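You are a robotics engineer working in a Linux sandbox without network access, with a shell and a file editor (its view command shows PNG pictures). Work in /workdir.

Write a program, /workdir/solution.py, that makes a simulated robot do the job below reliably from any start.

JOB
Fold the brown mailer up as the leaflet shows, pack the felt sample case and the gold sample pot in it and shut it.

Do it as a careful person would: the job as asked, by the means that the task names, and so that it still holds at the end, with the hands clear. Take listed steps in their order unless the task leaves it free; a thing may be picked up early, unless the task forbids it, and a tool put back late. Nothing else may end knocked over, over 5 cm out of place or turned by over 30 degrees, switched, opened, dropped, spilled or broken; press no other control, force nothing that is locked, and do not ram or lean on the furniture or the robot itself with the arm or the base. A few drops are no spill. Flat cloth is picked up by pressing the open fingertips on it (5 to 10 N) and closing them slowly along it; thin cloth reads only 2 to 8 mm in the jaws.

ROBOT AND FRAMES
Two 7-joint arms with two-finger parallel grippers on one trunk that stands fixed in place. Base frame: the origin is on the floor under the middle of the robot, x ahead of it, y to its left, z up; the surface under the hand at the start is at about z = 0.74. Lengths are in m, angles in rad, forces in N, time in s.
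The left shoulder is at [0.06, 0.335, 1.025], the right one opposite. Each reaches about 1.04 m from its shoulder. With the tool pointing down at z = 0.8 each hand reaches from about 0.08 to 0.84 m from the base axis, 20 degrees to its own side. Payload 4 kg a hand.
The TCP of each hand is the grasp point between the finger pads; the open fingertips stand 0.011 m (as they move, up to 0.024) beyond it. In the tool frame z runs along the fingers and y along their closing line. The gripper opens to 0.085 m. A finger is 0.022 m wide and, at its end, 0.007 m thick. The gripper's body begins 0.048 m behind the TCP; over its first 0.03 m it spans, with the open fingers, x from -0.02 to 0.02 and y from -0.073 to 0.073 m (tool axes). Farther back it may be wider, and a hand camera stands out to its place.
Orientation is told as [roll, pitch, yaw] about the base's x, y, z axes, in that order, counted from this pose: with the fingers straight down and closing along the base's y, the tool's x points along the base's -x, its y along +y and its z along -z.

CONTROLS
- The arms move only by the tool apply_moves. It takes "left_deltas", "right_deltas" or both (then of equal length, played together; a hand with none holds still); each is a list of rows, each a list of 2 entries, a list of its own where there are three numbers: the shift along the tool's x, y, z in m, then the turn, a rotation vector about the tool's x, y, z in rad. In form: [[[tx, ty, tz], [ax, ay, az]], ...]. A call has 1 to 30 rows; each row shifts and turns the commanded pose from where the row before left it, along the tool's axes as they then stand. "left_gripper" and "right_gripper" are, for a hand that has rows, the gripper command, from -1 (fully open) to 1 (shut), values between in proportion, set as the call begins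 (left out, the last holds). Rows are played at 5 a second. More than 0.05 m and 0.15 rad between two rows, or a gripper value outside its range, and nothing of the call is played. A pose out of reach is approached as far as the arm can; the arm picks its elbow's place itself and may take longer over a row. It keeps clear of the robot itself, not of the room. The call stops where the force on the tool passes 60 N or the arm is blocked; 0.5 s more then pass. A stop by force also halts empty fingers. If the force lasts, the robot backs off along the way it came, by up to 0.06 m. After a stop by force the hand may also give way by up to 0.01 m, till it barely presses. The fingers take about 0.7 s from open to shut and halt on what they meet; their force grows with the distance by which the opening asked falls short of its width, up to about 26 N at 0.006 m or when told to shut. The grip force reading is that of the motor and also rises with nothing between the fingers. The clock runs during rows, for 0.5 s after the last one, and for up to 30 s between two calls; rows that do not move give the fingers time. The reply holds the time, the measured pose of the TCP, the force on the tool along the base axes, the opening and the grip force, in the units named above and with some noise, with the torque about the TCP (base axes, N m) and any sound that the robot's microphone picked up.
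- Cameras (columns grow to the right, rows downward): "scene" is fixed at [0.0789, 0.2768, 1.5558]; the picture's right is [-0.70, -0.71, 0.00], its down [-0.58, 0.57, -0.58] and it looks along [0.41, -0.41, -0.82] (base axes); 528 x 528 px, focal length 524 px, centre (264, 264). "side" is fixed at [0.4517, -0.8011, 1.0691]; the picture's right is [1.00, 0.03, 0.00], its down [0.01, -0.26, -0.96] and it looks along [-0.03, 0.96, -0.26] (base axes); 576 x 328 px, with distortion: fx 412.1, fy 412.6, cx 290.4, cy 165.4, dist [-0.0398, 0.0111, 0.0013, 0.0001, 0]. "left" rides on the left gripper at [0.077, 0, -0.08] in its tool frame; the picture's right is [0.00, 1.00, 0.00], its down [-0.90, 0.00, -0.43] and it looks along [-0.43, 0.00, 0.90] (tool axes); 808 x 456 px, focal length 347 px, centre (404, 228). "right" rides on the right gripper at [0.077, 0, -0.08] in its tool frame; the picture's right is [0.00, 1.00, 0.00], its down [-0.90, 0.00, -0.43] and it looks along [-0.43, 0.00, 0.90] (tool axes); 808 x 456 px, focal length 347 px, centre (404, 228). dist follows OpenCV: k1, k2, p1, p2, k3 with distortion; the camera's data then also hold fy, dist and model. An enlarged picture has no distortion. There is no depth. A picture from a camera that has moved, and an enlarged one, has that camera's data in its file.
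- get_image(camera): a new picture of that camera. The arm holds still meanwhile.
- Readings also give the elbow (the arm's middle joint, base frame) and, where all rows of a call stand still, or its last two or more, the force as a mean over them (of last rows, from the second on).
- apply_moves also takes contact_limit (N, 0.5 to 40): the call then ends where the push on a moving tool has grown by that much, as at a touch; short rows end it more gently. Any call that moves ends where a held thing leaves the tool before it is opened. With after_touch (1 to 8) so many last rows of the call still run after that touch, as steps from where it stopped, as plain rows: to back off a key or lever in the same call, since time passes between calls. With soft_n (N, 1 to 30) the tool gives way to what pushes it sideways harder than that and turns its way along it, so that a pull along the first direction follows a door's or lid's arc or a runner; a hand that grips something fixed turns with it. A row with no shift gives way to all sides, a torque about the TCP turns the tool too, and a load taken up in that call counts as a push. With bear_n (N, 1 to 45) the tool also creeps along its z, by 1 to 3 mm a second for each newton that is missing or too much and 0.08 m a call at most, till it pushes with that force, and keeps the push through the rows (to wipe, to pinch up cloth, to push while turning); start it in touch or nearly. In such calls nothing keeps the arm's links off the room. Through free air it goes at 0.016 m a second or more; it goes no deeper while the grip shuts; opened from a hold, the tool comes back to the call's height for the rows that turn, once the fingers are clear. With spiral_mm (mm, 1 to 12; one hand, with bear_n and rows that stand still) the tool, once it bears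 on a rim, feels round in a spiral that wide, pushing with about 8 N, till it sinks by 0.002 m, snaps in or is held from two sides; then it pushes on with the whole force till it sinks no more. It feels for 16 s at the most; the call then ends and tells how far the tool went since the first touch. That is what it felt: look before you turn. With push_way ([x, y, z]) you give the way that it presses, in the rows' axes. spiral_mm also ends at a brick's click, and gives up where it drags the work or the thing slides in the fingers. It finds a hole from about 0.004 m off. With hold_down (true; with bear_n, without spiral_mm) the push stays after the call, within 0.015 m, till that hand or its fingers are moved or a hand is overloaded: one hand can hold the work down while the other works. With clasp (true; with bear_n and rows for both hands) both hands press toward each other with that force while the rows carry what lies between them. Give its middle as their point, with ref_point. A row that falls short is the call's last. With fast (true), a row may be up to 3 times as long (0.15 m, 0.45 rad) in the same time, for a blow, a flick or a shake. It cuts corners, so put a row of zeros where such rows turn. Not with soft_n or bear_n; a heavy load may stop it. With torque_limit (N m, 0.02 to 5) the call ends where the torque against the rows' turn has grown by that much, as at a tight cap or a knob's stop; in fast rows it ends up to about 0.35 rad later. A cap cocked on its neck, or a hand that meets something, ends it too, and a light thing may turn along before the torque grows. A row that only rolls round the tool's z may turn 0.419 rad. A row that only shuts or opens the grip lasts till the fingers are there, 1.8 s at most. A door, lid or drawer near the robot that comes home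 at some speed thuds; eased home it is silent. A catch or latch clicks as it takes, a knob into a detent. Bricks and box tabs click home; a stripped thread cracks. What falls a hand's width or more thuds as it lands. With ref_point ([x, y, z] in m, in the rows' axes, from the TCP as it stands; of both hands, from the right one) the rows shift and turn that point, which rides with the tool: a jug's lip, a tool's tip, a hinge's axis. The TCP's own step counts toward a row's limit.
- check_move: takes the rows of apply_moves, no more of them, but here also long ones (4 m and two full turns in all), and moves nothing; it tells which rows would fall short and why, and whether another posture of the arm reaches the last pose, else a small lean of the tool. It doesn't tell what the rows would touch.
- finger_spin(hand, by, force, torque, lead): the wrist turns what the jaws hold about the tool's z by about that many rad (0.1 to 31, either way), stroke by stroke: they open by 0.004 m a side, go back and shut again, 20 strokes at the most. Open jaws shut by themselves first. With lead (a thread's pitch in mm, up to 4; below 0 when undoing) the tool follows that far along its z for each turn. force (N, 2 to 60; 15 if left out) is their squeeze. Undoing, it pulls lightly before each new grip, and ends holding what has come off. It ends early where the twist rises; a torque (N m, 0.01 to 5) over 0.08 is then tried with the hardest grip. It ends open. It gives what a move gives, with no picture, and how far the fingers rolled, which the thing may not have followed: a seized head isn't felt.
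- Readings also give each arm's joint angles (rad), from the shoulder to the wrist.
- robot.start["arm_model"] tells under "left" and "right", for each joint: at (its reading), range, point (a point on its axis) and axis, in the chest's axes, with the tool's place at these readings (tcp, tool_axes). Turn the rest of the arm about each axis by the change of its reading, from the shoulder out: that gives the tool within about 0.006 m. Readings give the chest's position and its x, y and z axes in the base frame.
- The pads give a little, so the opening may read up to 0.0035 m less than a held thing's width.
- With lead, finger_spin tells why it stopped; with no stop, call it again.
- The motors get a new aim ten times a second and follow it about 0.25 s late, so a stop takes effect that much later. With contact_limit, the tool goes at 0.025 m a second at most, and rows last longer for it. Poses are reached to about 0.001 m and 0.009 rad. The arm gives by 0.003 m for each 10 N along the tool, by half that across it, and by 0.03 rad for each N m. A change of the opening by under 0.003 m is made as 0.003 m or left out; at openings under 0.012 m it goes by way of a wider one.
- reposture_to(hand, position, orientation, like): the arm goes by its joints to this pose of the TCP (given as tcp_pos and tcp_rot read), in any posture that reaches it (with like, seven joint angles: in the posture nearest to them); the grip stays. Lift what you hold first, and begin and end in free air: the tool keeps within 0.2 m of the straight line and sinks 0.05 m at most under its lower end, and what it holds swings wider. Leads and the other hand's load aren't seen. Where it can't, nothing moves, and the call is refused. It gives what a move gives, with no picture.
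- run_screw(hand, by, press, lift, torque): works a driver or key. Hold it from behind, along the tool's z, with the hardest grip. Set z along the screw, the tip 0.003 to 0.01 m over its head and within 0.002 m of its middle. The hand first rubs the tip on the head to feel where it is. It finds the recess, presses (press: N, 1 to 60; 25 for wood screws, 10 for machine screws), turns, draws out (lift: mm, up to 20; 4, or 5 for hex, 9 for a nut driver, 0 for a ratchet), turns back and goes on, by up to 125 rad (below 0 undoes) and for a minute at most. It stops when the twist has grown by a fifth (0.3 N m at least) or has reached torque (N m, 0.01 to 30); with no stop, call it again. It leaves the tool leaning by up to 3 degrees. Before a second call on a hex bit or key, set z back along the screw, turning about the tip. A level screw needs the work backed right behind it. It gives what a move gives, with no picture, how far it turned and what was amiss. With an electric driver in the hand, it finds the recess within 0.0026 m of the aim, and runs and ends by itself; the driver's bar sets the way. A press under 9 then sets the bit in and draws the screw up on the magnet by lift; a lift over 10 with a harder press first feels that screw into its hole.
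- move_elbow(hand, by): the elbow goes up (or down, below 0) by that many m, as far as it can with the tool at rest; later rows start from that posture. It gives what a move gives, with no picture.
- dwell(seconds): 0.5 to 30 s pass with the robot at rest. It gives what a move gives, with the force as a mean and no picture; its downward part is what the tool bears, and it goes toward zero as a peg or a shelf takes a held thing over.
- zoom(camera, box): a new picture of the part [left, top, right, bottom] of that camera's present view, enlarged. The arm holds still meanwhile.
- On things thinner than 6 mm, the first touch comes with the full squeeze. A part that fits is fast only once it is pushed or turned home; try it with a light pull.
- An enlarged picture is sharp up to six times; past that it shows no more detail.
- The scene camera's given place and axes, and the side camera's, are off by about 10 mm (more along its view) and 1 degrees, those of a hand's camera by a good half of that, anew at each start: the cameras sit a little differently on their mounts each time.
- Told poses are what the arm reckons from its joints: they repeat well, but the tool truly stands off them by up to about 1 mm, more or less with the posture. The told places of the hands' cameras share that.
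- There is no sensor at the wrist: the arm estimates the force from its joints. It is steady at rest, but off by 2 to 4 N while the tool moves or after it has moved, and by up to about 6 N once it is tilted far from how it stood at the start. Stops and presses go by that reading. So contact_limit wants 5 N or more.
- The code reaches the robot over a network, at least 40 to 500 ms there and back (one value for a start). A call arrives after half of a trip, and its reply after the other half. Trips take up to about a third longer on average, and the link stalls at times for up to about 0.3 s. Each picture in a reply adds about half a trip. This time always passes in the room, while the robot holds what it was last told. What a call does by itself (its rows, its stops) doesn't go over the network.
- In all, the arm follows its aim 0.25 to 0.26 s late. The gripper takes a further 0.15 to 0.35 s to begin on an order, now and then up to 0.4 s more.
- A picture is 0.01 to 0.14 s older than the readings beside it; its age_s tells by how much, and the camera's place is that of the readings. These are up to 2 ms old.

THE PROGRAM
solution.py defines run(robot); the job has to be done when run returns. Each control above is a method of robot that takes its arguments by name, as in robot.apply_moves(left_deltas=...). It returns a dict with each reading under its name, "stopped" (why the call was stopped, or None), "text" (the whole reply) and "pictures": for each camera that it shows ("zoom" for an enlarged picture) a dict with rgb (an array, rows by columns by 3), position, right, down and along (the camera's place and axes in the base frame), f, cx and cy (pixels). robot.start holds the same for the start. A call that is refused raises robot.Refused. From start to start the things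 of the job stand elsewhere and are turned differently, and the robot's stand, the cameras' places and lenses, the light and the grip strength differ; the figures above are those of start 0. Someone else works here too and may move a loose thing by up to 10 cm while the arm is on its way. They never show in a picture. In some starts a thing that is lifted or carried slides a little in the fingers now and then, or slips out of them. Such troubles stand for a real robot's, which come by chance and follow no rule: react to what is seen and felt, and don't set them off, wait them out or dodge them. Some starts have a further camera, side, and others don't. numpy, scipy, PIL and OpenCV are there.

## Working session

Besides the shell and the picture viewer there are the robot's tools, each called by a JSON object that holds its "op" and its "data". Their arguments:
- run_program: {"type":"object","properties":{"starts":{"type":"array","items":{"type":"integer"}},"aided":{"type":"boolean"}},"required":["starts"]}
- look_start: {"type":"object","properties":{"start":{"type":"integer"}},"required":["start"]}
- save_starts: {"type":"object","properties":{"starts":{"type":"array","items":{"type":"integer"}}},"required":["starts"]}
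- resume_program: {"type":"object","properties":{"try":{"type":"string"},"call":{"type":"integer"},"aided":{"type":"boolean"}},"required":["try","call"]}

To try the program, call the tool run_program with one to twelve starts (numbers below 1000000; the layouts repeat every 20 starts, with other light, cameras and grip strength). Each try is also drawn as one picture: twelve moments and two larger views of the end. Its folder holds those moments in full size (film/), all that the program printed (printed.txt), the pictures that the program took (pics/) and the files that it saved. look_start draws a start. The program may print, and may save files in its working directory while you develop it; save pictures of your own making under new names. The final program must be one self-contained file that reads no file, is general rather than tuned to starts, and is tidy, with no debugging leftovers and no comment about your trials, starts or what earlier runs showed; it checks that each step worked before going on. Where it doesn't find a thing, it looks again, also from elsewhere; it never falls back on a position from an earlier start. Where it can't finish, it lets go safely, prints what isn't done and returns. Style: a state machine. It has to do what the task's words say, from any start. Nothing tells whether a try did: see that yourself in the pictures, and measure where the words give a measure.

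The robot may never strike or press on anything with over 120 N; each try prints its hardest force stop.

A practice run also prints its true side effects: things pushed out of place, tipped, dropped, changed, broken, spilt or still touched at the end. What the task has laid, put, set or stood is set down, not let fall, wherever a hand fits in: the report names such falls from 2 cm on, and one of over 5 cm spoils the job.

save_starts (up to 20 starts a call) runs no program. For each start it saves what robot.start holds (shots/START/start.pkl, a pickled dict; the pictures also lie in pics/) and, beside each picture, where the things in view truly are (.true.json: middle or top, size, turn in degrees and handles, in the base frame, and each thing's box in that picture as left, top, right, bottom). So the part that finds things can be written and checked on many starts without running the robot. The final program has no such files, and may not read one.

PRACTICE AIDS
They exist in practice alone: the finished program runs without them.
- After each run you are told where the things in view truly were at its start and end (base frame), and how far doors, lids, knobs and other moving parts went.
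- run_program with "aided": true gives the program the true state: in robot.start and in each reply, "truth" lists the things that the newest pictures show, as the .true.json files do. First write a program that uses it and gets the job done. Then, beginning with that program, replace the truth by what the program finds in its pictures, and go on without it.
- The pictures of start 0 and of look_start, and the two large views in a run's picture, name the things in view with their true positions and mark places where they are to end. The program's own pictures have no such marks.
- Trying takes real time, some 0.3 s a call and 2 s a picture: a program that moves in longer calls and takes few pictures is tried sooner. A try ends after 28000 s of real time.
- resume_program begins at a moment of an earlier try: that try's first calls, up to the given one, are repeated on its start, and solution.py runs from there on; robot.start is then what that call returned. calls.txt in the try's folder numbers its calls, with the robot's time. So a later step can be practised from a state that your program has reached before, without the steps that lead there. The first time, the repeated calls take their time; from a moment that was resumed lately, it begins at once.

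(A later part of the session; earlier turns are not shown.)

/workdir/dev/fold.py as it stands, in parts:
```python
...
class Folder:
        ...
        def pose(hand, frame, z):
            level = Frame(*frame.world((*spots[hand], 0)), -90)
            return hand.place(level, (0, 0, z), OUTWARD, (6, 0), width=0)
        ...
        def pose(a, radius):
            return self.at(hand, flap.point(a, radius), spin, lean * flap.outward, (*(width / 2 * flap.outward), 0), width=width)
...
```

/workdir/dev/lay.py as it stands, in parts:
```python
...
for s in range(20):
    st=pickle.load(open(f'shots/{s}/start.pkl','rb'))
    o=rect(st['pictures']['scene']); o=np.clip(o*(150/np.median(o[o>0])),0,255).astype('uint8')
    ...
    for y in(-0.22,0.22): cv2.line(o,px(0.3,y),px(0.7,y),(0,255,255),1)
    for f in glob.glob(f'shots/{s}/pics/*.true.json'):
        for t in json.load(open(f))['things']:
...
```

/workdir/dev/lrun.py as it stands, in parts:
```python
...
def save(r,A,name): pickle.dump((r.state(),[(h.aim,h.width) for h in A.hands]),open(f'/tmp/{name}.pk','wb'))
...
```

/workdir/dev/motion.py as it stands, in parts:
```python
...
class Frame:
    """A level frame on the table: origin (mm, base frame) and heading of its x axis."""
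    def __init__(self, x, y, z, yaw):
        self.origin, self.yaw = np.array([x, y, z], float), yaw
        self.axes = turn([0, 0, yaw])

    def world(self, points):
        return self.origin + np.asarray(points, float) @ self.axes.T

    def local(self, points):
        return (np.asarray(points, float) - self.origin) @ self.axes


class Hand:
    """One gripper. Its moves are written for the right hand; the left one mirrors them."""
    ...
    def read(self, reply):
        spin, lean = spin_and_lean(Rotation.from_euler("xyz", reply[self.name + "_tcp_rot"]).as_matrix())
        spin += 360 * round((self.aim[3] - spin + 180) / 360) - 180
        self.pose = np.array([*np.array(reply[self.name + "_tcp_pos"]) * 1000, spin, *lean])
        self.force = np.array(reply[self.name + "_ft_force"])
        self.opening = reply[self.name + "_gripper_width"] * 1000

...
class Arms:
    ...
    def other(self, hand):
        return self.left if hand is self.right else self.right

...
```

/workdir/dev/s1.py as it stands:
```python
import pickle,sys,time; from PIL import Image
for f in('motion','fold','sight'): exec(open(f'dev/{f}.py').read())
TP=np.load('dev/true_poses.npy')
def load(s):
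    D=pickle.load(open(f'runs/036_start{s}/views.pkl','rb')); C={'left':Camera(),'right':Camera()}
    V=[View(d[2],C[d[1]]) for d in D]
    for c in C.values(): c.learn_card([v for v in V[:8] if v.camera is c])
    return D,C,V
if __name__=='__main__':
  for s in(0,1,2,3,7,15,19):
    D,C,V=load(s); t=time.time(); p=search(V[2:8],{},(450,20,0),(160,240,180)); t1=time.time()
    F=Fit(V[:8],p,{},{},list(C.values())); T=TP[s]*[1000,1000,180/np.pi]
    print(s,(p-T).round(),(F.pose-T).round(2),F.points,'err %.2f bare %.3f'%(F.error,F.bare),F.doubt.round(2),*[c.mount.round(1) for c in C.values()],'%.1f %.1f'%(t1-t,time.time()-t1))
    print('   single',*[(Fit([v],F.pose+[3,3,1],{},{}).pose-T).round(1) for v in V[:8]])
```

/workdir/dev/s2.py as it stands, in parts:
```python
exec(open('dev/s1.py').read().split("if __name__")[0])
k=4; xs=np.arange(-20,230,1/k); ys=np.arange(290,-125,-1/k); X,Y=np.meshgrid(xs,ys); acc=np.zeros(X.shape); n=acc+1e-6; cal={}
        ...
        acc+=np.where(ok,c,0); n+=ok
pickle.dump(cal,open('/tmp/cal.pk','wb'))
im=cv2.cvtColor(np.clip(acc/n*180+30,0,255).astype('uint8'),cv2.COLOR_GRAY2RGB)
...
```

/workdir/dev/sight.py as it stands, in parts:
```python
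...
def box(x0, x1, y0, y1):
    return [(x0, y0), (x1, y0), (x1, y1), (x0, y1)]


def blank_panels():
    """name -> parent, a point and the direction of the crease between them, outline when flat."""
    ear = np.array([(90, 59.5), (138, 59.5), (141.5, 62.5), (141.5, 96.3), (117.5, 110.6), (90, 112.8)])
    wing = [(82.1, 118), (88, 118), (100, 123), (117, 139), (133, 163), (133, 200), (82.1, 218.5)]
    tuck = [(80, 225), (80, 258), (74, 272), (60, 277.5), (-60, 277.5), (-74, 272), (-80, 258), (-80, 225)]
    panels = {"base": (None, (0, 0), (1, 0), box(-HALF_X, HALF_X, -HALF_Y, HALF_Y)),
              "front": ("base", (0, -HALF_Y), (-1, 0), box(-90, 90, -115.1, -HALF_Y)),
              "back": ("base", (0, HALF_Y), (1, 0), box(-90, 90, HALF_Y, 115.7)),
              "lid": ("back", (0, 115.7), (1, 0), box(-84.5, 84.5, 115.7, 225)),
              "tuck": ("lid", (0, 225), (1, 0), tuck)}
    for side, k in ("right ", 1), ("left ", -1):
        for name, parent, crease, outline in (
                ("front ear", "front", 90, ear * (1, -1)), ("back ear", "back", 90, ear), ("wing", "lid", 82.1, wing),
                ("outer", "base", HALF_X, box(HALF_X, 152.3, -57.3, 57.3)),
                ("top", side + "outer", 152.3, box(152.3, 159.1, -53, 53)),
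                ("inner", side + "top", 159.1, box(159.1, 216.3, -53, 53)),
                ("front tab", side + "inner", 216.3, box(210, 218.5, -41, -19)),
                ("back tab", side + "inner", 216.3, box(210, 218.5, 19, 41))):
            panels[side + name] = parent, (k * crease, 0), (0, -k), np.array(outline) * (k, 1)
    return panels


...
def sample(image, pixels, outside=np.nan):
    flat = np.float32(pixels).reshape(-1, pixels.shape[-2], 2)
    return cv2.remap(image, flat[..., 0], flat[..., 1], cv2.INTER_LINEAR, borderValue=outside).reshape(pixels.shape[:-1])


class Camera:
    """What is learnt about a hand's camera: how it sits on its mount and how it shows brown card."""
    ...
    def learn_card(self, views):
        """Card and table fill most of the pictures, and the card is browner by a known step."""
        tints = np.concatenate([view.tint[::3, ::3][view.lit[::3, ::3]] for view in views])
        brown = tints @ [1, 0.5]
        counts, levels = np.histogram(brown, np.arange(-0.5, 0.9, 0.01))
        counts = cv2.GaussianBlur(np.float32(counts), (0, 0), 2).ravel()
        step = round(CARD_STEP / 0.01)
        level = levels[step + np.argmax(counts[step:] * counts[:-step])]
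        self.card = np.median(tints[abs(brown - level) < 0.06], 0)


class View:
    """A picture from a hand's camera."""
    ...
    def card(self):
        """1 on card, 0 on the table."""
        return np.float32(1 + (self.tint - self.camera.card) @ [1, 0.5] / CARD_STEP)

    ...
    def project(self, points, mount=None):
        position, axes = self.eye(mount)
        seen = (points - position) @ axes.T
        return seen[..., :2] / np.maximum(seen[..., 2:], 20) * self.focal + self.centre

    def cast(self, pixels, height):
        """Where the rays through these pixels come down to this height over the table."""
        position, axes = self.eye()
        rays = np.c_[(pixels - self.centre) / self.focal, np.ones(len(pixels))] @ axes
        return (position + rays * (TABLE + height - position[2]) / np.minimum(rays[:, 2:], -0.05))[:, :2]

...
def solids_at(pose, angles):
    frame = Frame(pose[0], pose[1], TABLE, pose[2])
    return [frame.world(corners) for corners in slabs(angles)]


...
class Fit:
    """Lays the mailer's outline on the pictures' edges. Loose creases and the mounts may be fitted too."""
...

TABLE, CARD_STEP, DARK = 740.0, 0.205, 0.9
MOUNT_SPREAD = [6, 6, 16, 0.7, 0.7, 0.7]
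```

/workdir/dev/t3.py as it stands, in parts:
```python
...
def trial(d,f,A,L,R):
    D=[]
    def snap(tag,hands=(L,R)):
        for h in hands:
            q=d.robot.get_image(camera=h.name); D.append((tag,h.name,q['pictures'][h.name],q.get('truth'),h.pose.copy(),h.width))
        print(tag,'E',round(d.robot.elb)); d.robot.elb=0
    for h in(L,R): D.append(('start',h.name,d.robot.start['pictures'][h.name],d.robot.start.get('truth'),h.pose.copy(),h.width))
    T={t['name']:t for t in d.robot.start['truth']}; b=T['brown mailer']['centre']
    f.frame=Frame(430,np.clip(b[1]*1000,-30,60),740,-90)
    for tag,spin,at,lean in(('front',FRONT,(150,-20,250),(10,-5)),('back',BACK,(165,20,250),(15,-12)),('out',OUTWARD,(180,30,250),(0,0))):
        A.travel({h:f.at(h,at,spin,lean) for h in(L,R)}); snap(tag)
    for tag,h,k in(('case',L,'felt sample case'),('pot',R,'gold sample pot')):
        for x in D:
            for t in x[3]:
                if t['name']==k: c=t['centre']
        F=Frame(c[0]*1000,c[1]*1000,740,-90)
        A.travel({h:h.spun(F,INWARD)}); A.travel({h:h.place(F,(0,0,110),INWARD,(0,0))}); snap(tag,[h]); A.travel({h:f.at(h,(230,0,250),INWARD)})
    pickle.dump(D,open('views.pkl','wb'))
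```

View /workdir/t.png

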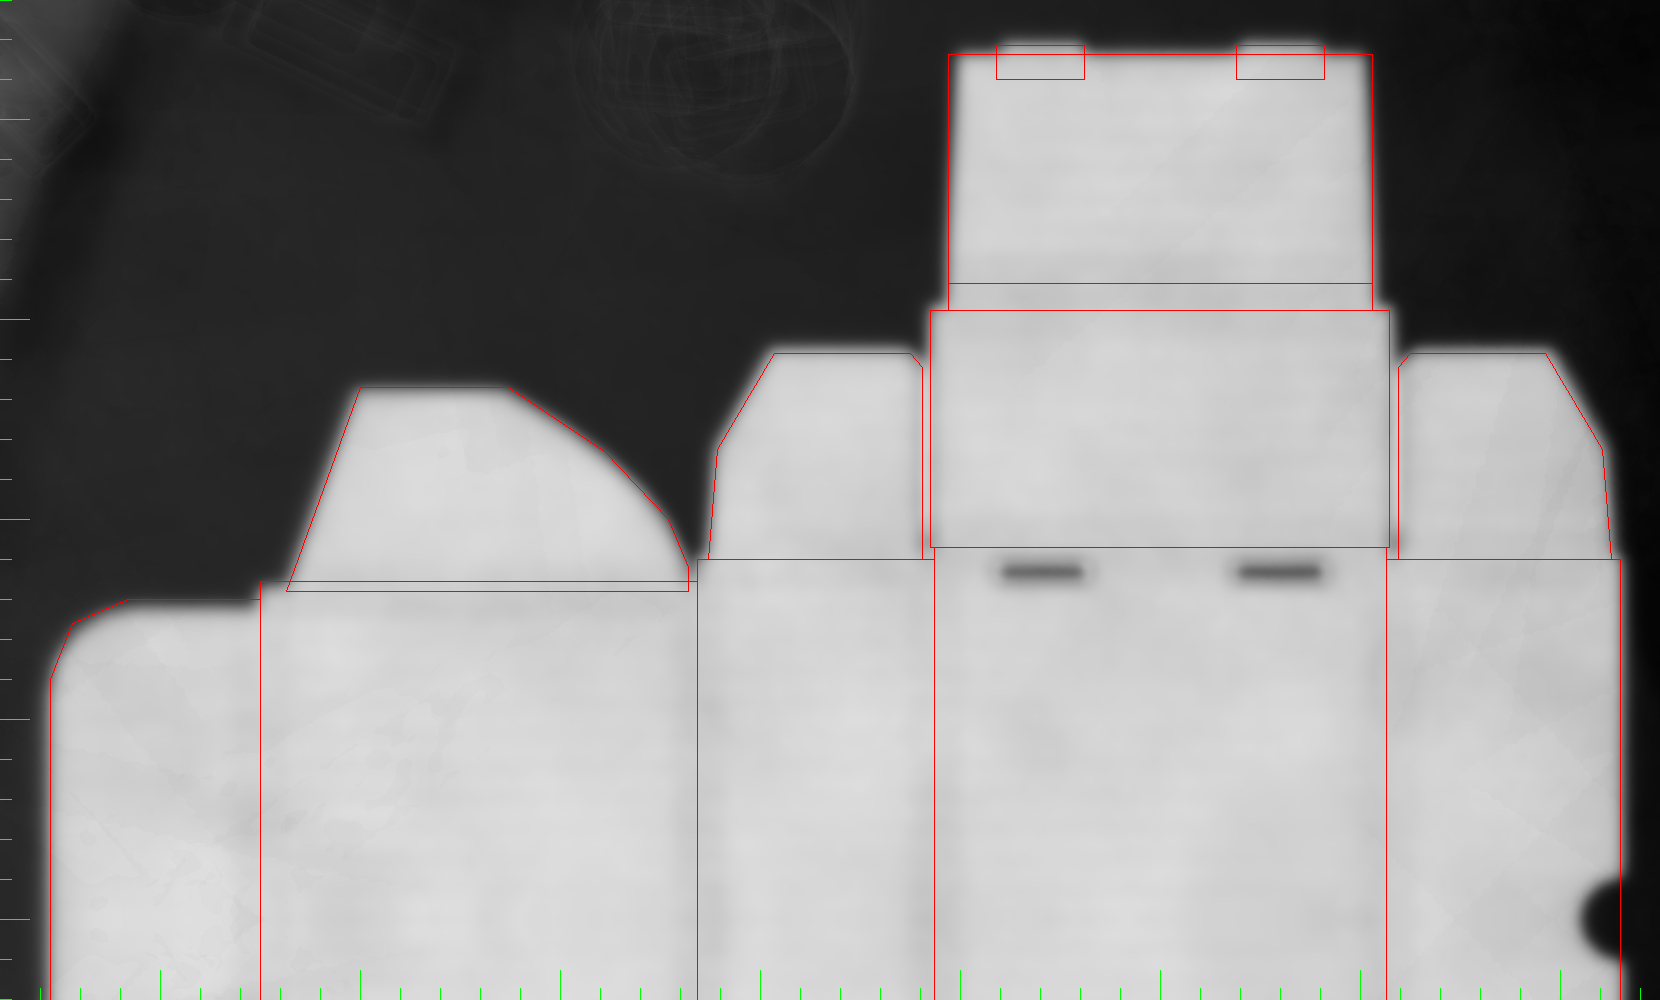

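```bash
cd /workdir && python3 - <<'E'
s=open('dev/sight.py').read()
s=s.replace('box(159.1, 216.3, -53, 53)','[(159.1, -53), (216.3, -51), (216.3, 51), (159.1, 53)]').replace('(80, 225), (80, 258), (74, 272), (60, 277.5), (-60, 277.5), (-74, 272), (-80, 258), (-80, 225)','(79, 225), (79, 258), (73.5, 272), (60, 277.5), (-60, 277.5), (-73.5, 272), (-79, 258), (-79, 225)').replace('(141.5, 62.5), (141.5, 96.3)','(142, 62.5), (142, 96.3)').replace('218.5, -41, -19','219, -41, -19').replace('218.5, 19, 41','219, 19, 41')
s=s.replace('''

TABLE, CARD_STEP''','''

def patches(view, mask, height):
    """The outlines of a mask's patches that lie wholly in the picture, cast at this height."""
    mask = cv2.morphologyEx(np.uint8(mask), cv2.MORPH_OPEN, np.ones((2, 2)))
    for contour in cv2.findContours(mask, cv2.RETR_EXTERNAL, cv2.CHAIN_APPROX_NONE)[0]:
        pixels = cv2.convexHull(contour)[:, 0] - 0.5
        if len(contour) > 25 and pixels.min() > 2 and (pixels.max(0) < np.array(mask.shape[::-1]) - 3).all():
            yield np.float32(view.cast(pixels, height))


def find_pot(view, floor=0.0):
    """The pot by its round red lid: x, y and, as it has none, a heading of 0."""
    for outline in patches(view, view.tint[..., 0] - view.camera.card[0] > 0.3, floor + 14):
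        middle, sides, _ = cv2.minAreaRect(outline)
        if 38 < min(sides) < 50 and max(sides) < 58:
            return np.array([*middle, 0])


def find_case(view, floor=0.0):
    """The case by the yellow field on its white lid: x, y and the heading of its long side."""
    red, yellow = np.moveaxis(view.tint - view.camera.card, 2, 0)
    for outline in patches(view, (yellow > 0.17) & (red < 0.2) & (red > -0.15), floor + 17):
        middle, sides, angle = cv2.minAreaRect(outline)
        if abs(max(sides) - FIELD[0]) < 6 and abs(min(sides) - FIELD[1]) < 5:
            field = Frame(*middle, TABLE + floor + 17, angle + 90 * (sides[1] > sides[0]))
            strip = np.array([(x, y, 0) for x in range(-24, 25, 3) for y in range(19, 28, 2)])
            shades = [sample(view.card, view.project(field.world(strip * (1, k, 1)))[None], 0).mean() for k in (1, -1)]
            return np.array([*field.world((0, np.sign(shades[1] - shades[0]) * FIELD[2], 0))[:2], field.yaw])


class Chart:
    """The table from above: where there is nothing but table or flat card."""
    STEP, CORNER, SIZE = 5.0, np.array([100.0, -650.0]), (160, 270)

    def __init__(self, views, mailer, things):
        self.cells = np.stack(np.indices(self.SIZE), -1) * self.STEP + self.CORNER
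        points, votes = np.dstack([self.cells, np.full(self.SIZE, TABLE)]), 0
        for view in views:
            plain = (view.card > -0.25) & (view.card < 1.4) & (np.linalg.norm(view.tint - view.camera.card, axis=2) < 0.27)
            votes = votes + sample(np.float32(np.where(plain, 1.5, -1) * view.lit), view.project(points), 0)
        free = cv2.medianBlur(np.uint8(votes > 0), 3)
        for thing in things:
            free[np.linalg.norm(self.cells - thing[:2], axis=2) < 55] = 1
        labels = cv2.connectedComponents(cv2.morphologyEx(free, cv2.MORPH_OPEN, np.ones((3, 3))))[1]
        free = np.uint8(labels == labels[self.index(mailer[:2])])
        self.room = cv2.distanceTransform(np.pad(free, 1), cv2.DIST_L2, 5)[1:-1, 1:-1] * self.STEP

    def index(self, points):
        cells = np.clip(np.round((np.asarray(points) - self.CORNER) / self.STEP), 0, np.array(self.SIZE) - 1)
        return tuple(np.moveaxis(cells.astype(int), -1, 0))


FIELD = 46, 19, 7
TABLE, CARD_STEP''')
open('dev/sight.py','w').write(s)
E
cat > dev/s3.py <<'E'
exec(open('dev/s1.py').read().split("if __name__")[0])
cal=pickle.load(open('/tmp/cal.pk','rb')); ims=[]
for s in(0,1,2,3,7,15,19):
    D,C,V=load(s)
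    for h,c in C.items(): c.mount=cal[s][0][h][0]
    T={t['name']:t for d in D for t in d[3]}; tc,tp=[np.array([*np.array(T[k]['centre'][:2])*1000,T[k]['yaw']]) for k in('felt sample case','gold sample pot')]
    F=Frame(tc[0],tc[1],0,tc[2]); v=V[8]; red,yel=np.moveaxis(v.tint-v.camera.card,2,0)
    for o in patches(v,(yel>.17)&(red<.2)&(red>-.15),17): m,sd,a=cv2.minAreaRect(o); print('  field',F.local((*m,0)).round(1),np.round(sd,1))
    w=lambda e:str(np.r_[e[:2],(e[2]+90)%180-90].round().astype(int))
    print(s,'case',*[w(r-tc) if (r:=find_case(v)) is not None else '-' for v in V]); print('  pot',*[(r-tp)[:2].round().astype(int) if (r:=find_pot(v)) is not None else '-' for v in V])
    ch=Chart(V[:8],cal[s][1],[tc,tp]); im=cv2.applyColorMap(np.uint8(np.clip(ch.room*2,0,255)),cv2.COLORMAP_VIRIDIS)[...,::-1].copy(); im[ch.room==0]=0
    for p in(tc,tp,cal[s][1]): cv2.circle(im,[int(q) for q in ch.index(p[:2])[::-1]],4,(255,0,0),-1)
    im[::20,::2]=128; im[::2,10::20]=128
    ims.append(cv2.resize(im[::-1,::-1],None,fx=1.8,fy=1.8,interpolation=cv2.INTER_NEAREST))
ims+=[ims[0]*0]*2; Image.fromarray(np.vstack([np.hstack(ims[i:i+3]) for i in(0,3,6)])).save('t.png')
E
python3 dev/s3.py
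```

```text
  field [0.5 6.9 0. ] [18.3 47.5]
0 case [1 1 0] - [1 0 0] [1 0 0] [0 0 0] [ 1 -2  0] [1 0 0] - [0 0 0] -
  pot - [0 0] [-2  2] [-1  0] [0 2] [-1 -1] - [-1  0] - [0 0]
  field [0.2 6.8 0. ] [18.  47.4]
1 case [1 1 0] - [-1 -3 18] - - - [0 0 0] - [0 0 0] -
  pot - [0 1] - [0 1] [4 8] [-1  0] - [0 1] - [ 1 -1]
  field [0.5 7.3 0. ] [18.1 47.3]
2 case [1 1 0] - [0 1 0] [-11  -7   0] [0 0 0] [-1 -1  0] [0 0 0] [0 1 0] [-1  0  0] -
  pot [-1  6] [-1  1] [-2  6] [-2  2] - - - [-1  0] - [1 0]
  field [-0.1  6.5  0. ] [47.3 18.1]
3 case [1 2 0] - [1 1 0] [1 1 0] [-1  1  0] [-1 -1  1] - - [0 0 0] -
  pot - [0 0] - [1 0] - [0 0] - - - [ 0 -1]
  field [0.2 8.2 0. ] [47.9 18.1]
7 case [-1  2  0] - [-1  3  0] [1 2 0] [-2  2  0] [0 0 0] - - [0 1 0] -
  pot [0 4] [1 1] [-6  9] [-1  1] - - [3 7] [0 1] - [1 0]
  field [-0.7  6.5  0. ] [47.7 18.5]
15 case [1 1 0] - [0 1 0] [1 1 1] [-2  0  0] [0 0 0] - - [0 1 0] -
  pot - - [2 4] [1 1] [2 9] - [ 5 11] [0 2] - [1 0]
  field [-0.5  6.8  0. ] [46.9 17.5]
19 case [0 0 0] - [0 1 0] [1 2 1] [-1 -1  0] [-1 -1  1] - - [0 0 1] -
  pot - [0 2] [-6 10] [-2  0] - - - [-1  1] - [1 0]
```

View /workdir/t.png

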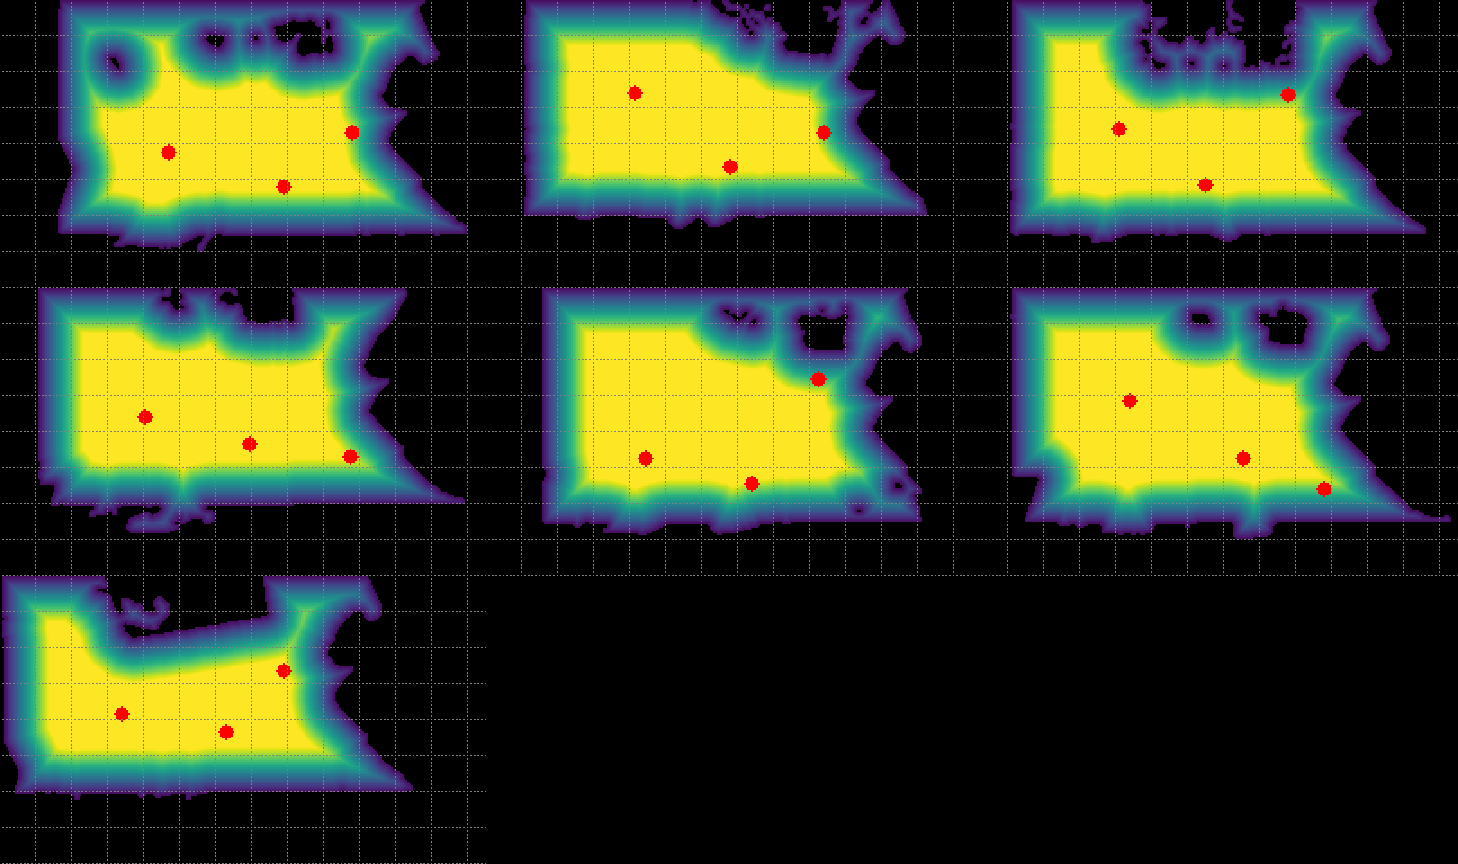

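```bash
cd /workdir && cat > /tmp/v.py <<'E'
exec(open('dev/s1.py').read().split("if __name__")[0])
rows=[]
for s,i in((3,2),(7,7),(15,6)):
    D,C,V=load(s); v=V[i]; d=v.tint-v.camera.card
    g=np.dstack([v.light*0.5,v.tint]); g=cv2.GaussianBlur(g,(0,0),1.0); e=np.sqrt((cv2.Sobel(g,-1,1,0)**2+cv2.Sobel(g,-1,0,1)**2).sum(2))/8
    cm=lambda a:cv2.applyColorMap(np.uint8(np.clip(a,0,1)*255),cv2.COLORMAP_TURBO)[...,::-1]
    rows.append(np.hstack([cv2.resize(x,(505,285),interpolation=cv2.INTER_AREA) for x in(cm((v.card+1)/2),cm((d[...,1]+.35)/.4),cm(e/.02))]))
Image.fromarray(np.vstack(rows)).save('t.png')
E
python3 /tmp/v.py
```

```text
(no output)
```

View /workdir/t.png

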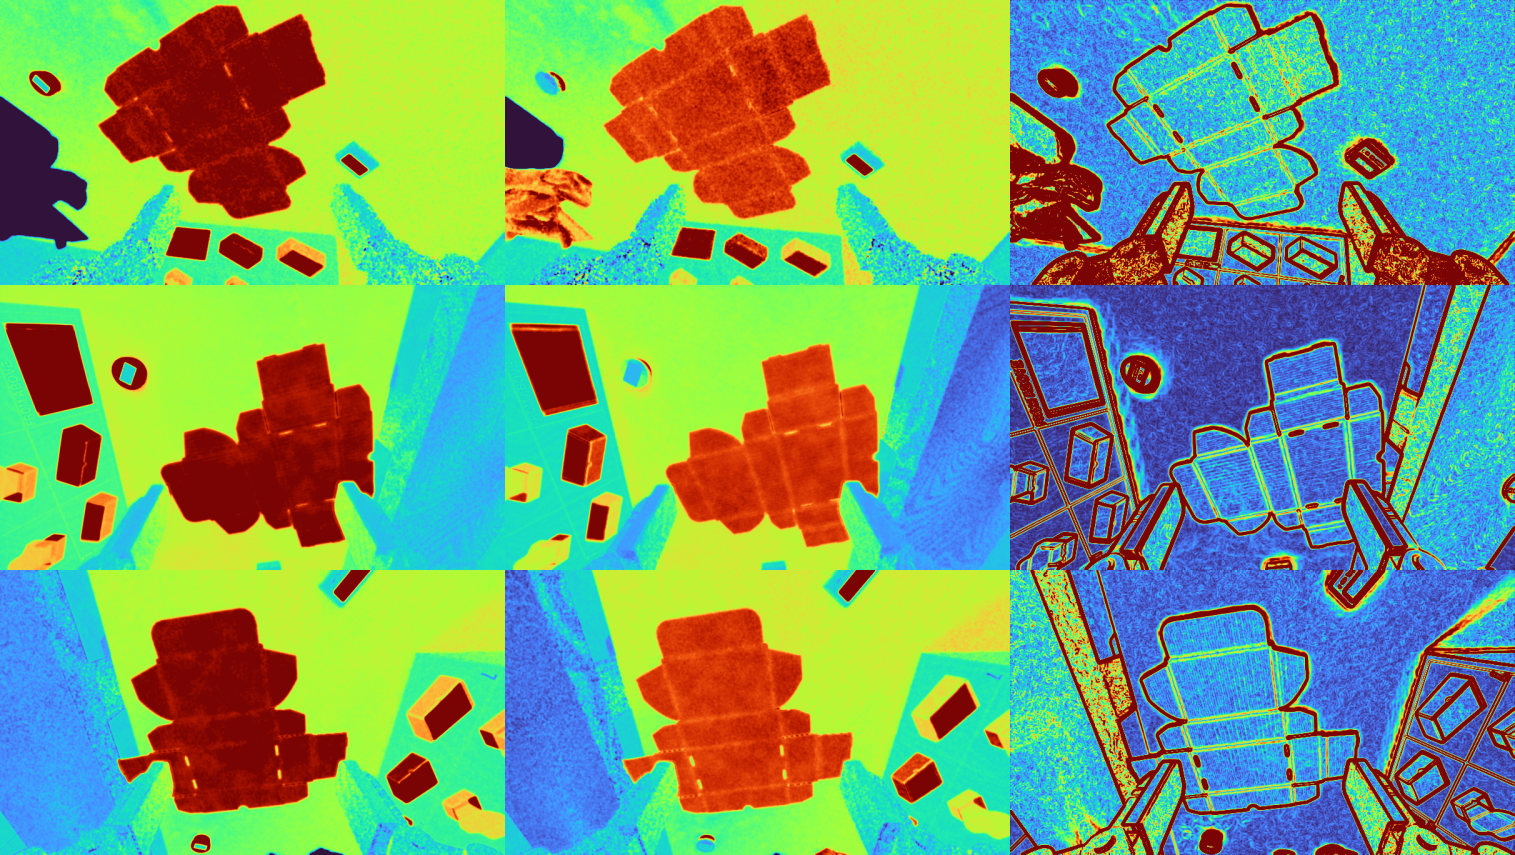

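```bash
cd /workdir && python3 - <<'E'
s=open('dev/sight.py').read()
a=s.index('class Chart'); b=s.index('    def index(')
s=s[:a]+'''def bare_table(view):
    """The large smooth regions of the table's colour."""
    colours = cv2.GaussianBlur(np.dstack([0.5 * view.light, view.tint]), (0, 0), 1.3)
    slope = np.sqrt((cv2.Sobel(colours, -1, 1, 0) ** 2 + cv2.Sobel(colours, -1, 0, 1) ** 2).sum(2)) / 8
    smooth = cv2.morphologyEx(np.uint8(slope < max(0.012, 2 * np.percentile(slope, 35))), cv2.MORPH_OPEN, np.ones((5, 5)))
    _, labels, stats, _ = cv2.connectedComponentsWithStats(smooth & view.lit)
    return np.isin(labels, [k for k in np.flatnonzero(stats[:, 4] > 3000) if k and -0.14 < np.median(view.card[labels == k]) < 0.27])


class Chart:
    """The table from above: how far each spot is from the table's edges and from what must stay put."""
    STEP, CORNER, SIZE = 5.0, np.array([100.0, -650.0]), (160, 270)

    def __init__(self, views, mailer, things):
        self.cells = np.stack(np.indices(self.SIZE), -1) * self.STEP + self.CORNER
        points = np.dstack([self.cells, np.full(self.SIZE, TABLE)])
        free = sum(sample(np.float32(bare_table(view)), view.project(points), 0) for view in views) > 0.5
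        free |= self.distance([corners[:, :2] for corners in solids_at(mailer, {})]) < 22
        for thing in things:
            free |= np.linalg.norm(self.cells - thing[:2], axis=2) < 60
        labels = cv2.connectedComponents(cv2.medianBlur(np.uint8(free), 5))[1]
        self.room = self.distance_map(np.pad(labels == labels[self.index(mailer[:2])], 1))[1:-1, 1:-1]

    def distance_map(self, mask):
        return cv2.distanceTransform(np.uint8(mask), cv2.DIST_L2, 5) * self.STEP

    def distance(self, outlines):
        """How far each spot is from these convex outlines."""
        mask = np.ones(self.SIZE, np.uint8)
        for outline in outlines:
            cv2.fillConvexPoly(mask, cv2.convexHull(np.int32(np.transpose(self.index(outline)[::-1])).copy()), 0)
        return self.distance_map(mask)

'''+s[b:]
s=s.replace('FIELD = 46, 19, 7','FIELD = 47.5, 18, 7')
open('dev/sight.py','w').write(s)
E
python3 dev/s3.py >/dev/null
```

```text
(no output)
```

View /workdir/t.png

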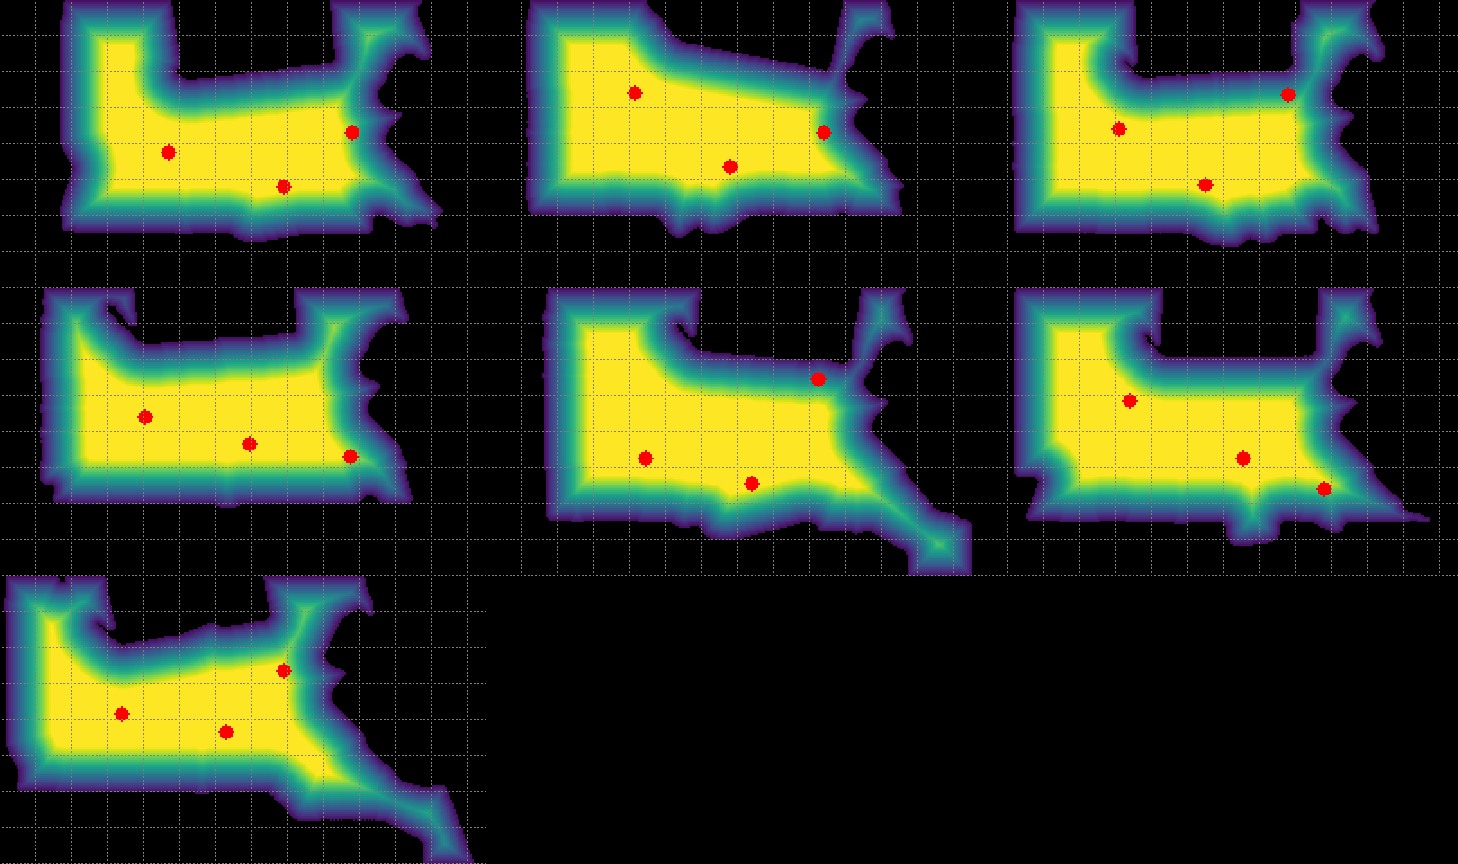

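```bash
cd /workdir && python3 - <<'E'
s=open('dev/sight.py').read()
s=s.replace("solids_at(mailer, {})]) < 22","solids_at(mailer, {})]) < 14")
s=s.replace('''        self.room = self.distance_map(np.pad(labels == labels[self.index(mailer[:2])], 1))[1:-1, 1:-1]
''','''        free = labels == labels[self.index(mailer[:2])]
        self.near = np.median(self.cells[free.argmax(0)[free.any(0)], 0, 0])
        free &= self.cells[..., 0] >= self.near
        self.room = self.distance_map(np.pad(free, 1))[1:-1, 1:-1] - self.distance_map(~free)
''')
s=s.replace('''

FIELD = ''','''
    def room_at(self, points):
        return self.room[self.index(np.asarray(points)[..., :2])]

    def places(self):
        """Where to lift the lid off the table and where to fold the rest, both square to the robot."""
        for y in np.arange(WORK_Y, WORK_Y + 150, 5):
            ahead = np.array([[(x, y + side) for x in np.arange(500, 900, 5)] for side in range(-90, 91, 15)])
            foot = 500 + 5 * np.argmax((self.room_at(ahead) <= 0).any(0))
            first, second = Frame(np.clip(foot - 325, 325, 370), y, TABLE, -90), Frame(np.clip(foot - 220, 420, 460), y, TABLE, -90)
            if self.room_at(second.world([(248, -26, 0), (248, 2, 0), (220, 55, 0), (180, 135, 0)])).min() > 5:
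                break
        return first, second

    def swept(self, mailer, first, second):
        """How far each spot is from where the blank will slide and the fingers will work low down."""
        poses = [mailer + t * (first.pose - mailer) for t in np.linspace(0, 1.1, 12)]
        outlines = [corners for pose in poses for corners in solids_at(pose, {})]
        outlines += [corners for t in (0.5, 1.15) for corners in solids_at(first.pose + t * (second.pose - first.pose), {"back": 90})]
        for area in box(-248, 248, -26, 2), box(-180, 180, 0, 135), box(-120, 120, -135, 0):
            outlines.append(second.world(np.c_[area, np.zeros(4)]))
        return self.distance([outline[:, :2] for outline in outlines])

    def parking(self, swept, thing, radius, other, hand):
        """The nearest spot for a thing that is out of the way and easy to pick from."""
        reach = np.linalg.norm(self.cells - (SHOULDER[0], -hand.side * SHOULDER[1]), axis=2)
        margin = np.minimum.reduce([self.room - radius - 8, swept - radius, 660 - reach, reach - 260,
                                    np.linalg.norm(self.cells - other[:2], axis=2) - 100])
        cost = np.linalg.norm(self.cells - thing[:2], axis=2) - 40 * np.minimum(margin, 18)
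        self.margin = margin
        return self.cells[np.unravel_index(cost.argmin(), self.SIZE)]


WORK_Y, SHOULDER = -55, (60, 335)
FIELD = ''')
open('dev/sight.py','w').write(s)
s=open('dev/motion.py').read()
s=s.replace('''        self.origin, self.yaw = np.array([x, y, z], float), yaw
''','''        self.origin, self.yaw, self.pose = np.array([x, y, z], float), yaw, np.array([x, y, yaw], float)
''')
open('dev/motion.py','w').write(s)
E
cat > dev/s4.py <<'E'
exec(open('dev/s1.py').read().split("if __name__")[0])
import json,glob,os
ims=[]; L,R=Hand('left'),Hand('right')
for s in range(20):
    T={t['name']:t for f in glob.glob(f'shots/{s}/pics/*.true.json') for t in json.load(open(f))['things']}
    tc,tp=[np.array([*np.array(T[k]['centre'][:2])*1000,T[k]['yaw']]) for k in('felt sample case','gold sample pot')]; m=TP[s]*[1000,1000,180/np.pi]
    if os.path.exists(f'runs/036_start{s}/views.pkl'): D,C,V=load(s); V=V[:8]
    else:
        P=pickle.load(open(f'shots/{s}/start.pkl','rb'))['pictures']; C={h:Camera() for h in('left','right')}; V=[View(P[h],C[h]) for h in C]
        for v in V: v.camera.learn_card([v])
    Fit(V,m,{},{},list(C.values())); ch=Chart(V,m,[tc,tp]); a,b=ch.places(); sw=ch.swept(m,a,b)
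    im=np.zeros((*ch.SIZE,3),'uint8'); im[ch.room>0]=(90,140,90); im[sw==0]+=np.uint8((110,50,0)); o=[]
    for t,r,ot,h in((tc,36,tp,L),(tp,22,tc,R)):
        cv2.circle(im,[int(q) for q in ch.index(t[:2])[::-1]],r//5,(255,255,255),-1); g=sw[ch.index(t[:2])]-r; o.append(round(g))
        if g<10: p=ch.parking(sw,t,r,ot,h); o.append((p.astype(int).tolist(),round(ch.margin[ch.index(p)]))); cv2.circle(im,[int(q) for q in ch.index(p)[::-1]],r//5,(255,0,0),-1)
    print(s,len(V),ch.near,a.pose[:2],b.pose[0],o); im=cv2.resize(im[::-1,::-1],None,fx=1.35,fy=1.35); cv2.putText(im,str(s),(3,18),0,.6,(255,255,0),2); ims.append(im)
Image.fromarray(np.vstack([np.hstack(ims[i:i+4]) for i in range(0,20,4)])).save('t.png')
E
python3 dev/s4.py
```

```text
0 8 255.0 [370. -55.] 460.0 [2, ([480, 245], 18), -11, ([545, -305], 18)]
1 8 300.0 [370. -55.] 460.0 [14, -17, ([565, -275], 18)]
2 8 250.0 [370. -55.] 460.0 [26, 18]
3 8 300.0 [370. -55.] 460.0 [51, -17, ([395, -320], 18)]
4 2 350.0 [370. -55.] 460.0 [122, 0, ([545, -305], 18)]
5 2 335.0 [370. -55.] 460.0 [96, -22, ([400, -330], 18)]
6 2 305.0 [345. -55.] 450.0 [-1, ([435, 250], 19), 14]
7 8 235.0 [370. -55.] 460.0 [26, 28]
8 2 320.0 [370. -55.] 460.0 [19, -6, ([395, -320], 18)]
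9 2 325.0 [370. -55.] 460.0 [32, -22, ([395, -320], 18)]
10 2 310.0 [325. -55.] 430.0 [54, -22, ([365, -315], 18)]
11 2 385.0 [370. -55.] 460.0 [36, -11, ([460, -345], 18)]
12 2 310.0 [365. -55.] 460.0 [-21, ([455, 250], 19), -22, ([400, -325], 18)]
13 2 315.0 [370. -55.] 460.0 [20, -22, ([565, -275], 18)]
14 2 375.0 [370. -55.] 460.0 [109, -12, ([425, -345], 20)]
15 8 250.0 [370. -55.] 460.0 [41, -17, ([340, -315], 18)]
16 2 320.0 [370. -55.] 460.0 [-14, ([510, 220], 19), 38]
17 2 315.0 [370. -55.] 460.0 [39, 25]
18 2 310.0 [370. -40.] 460.0 [33, -22, ([370, -305], 18)]
19 8 300.0 [370. -30.] 460.0 [77, -22, ([670, -135], 18)]
```

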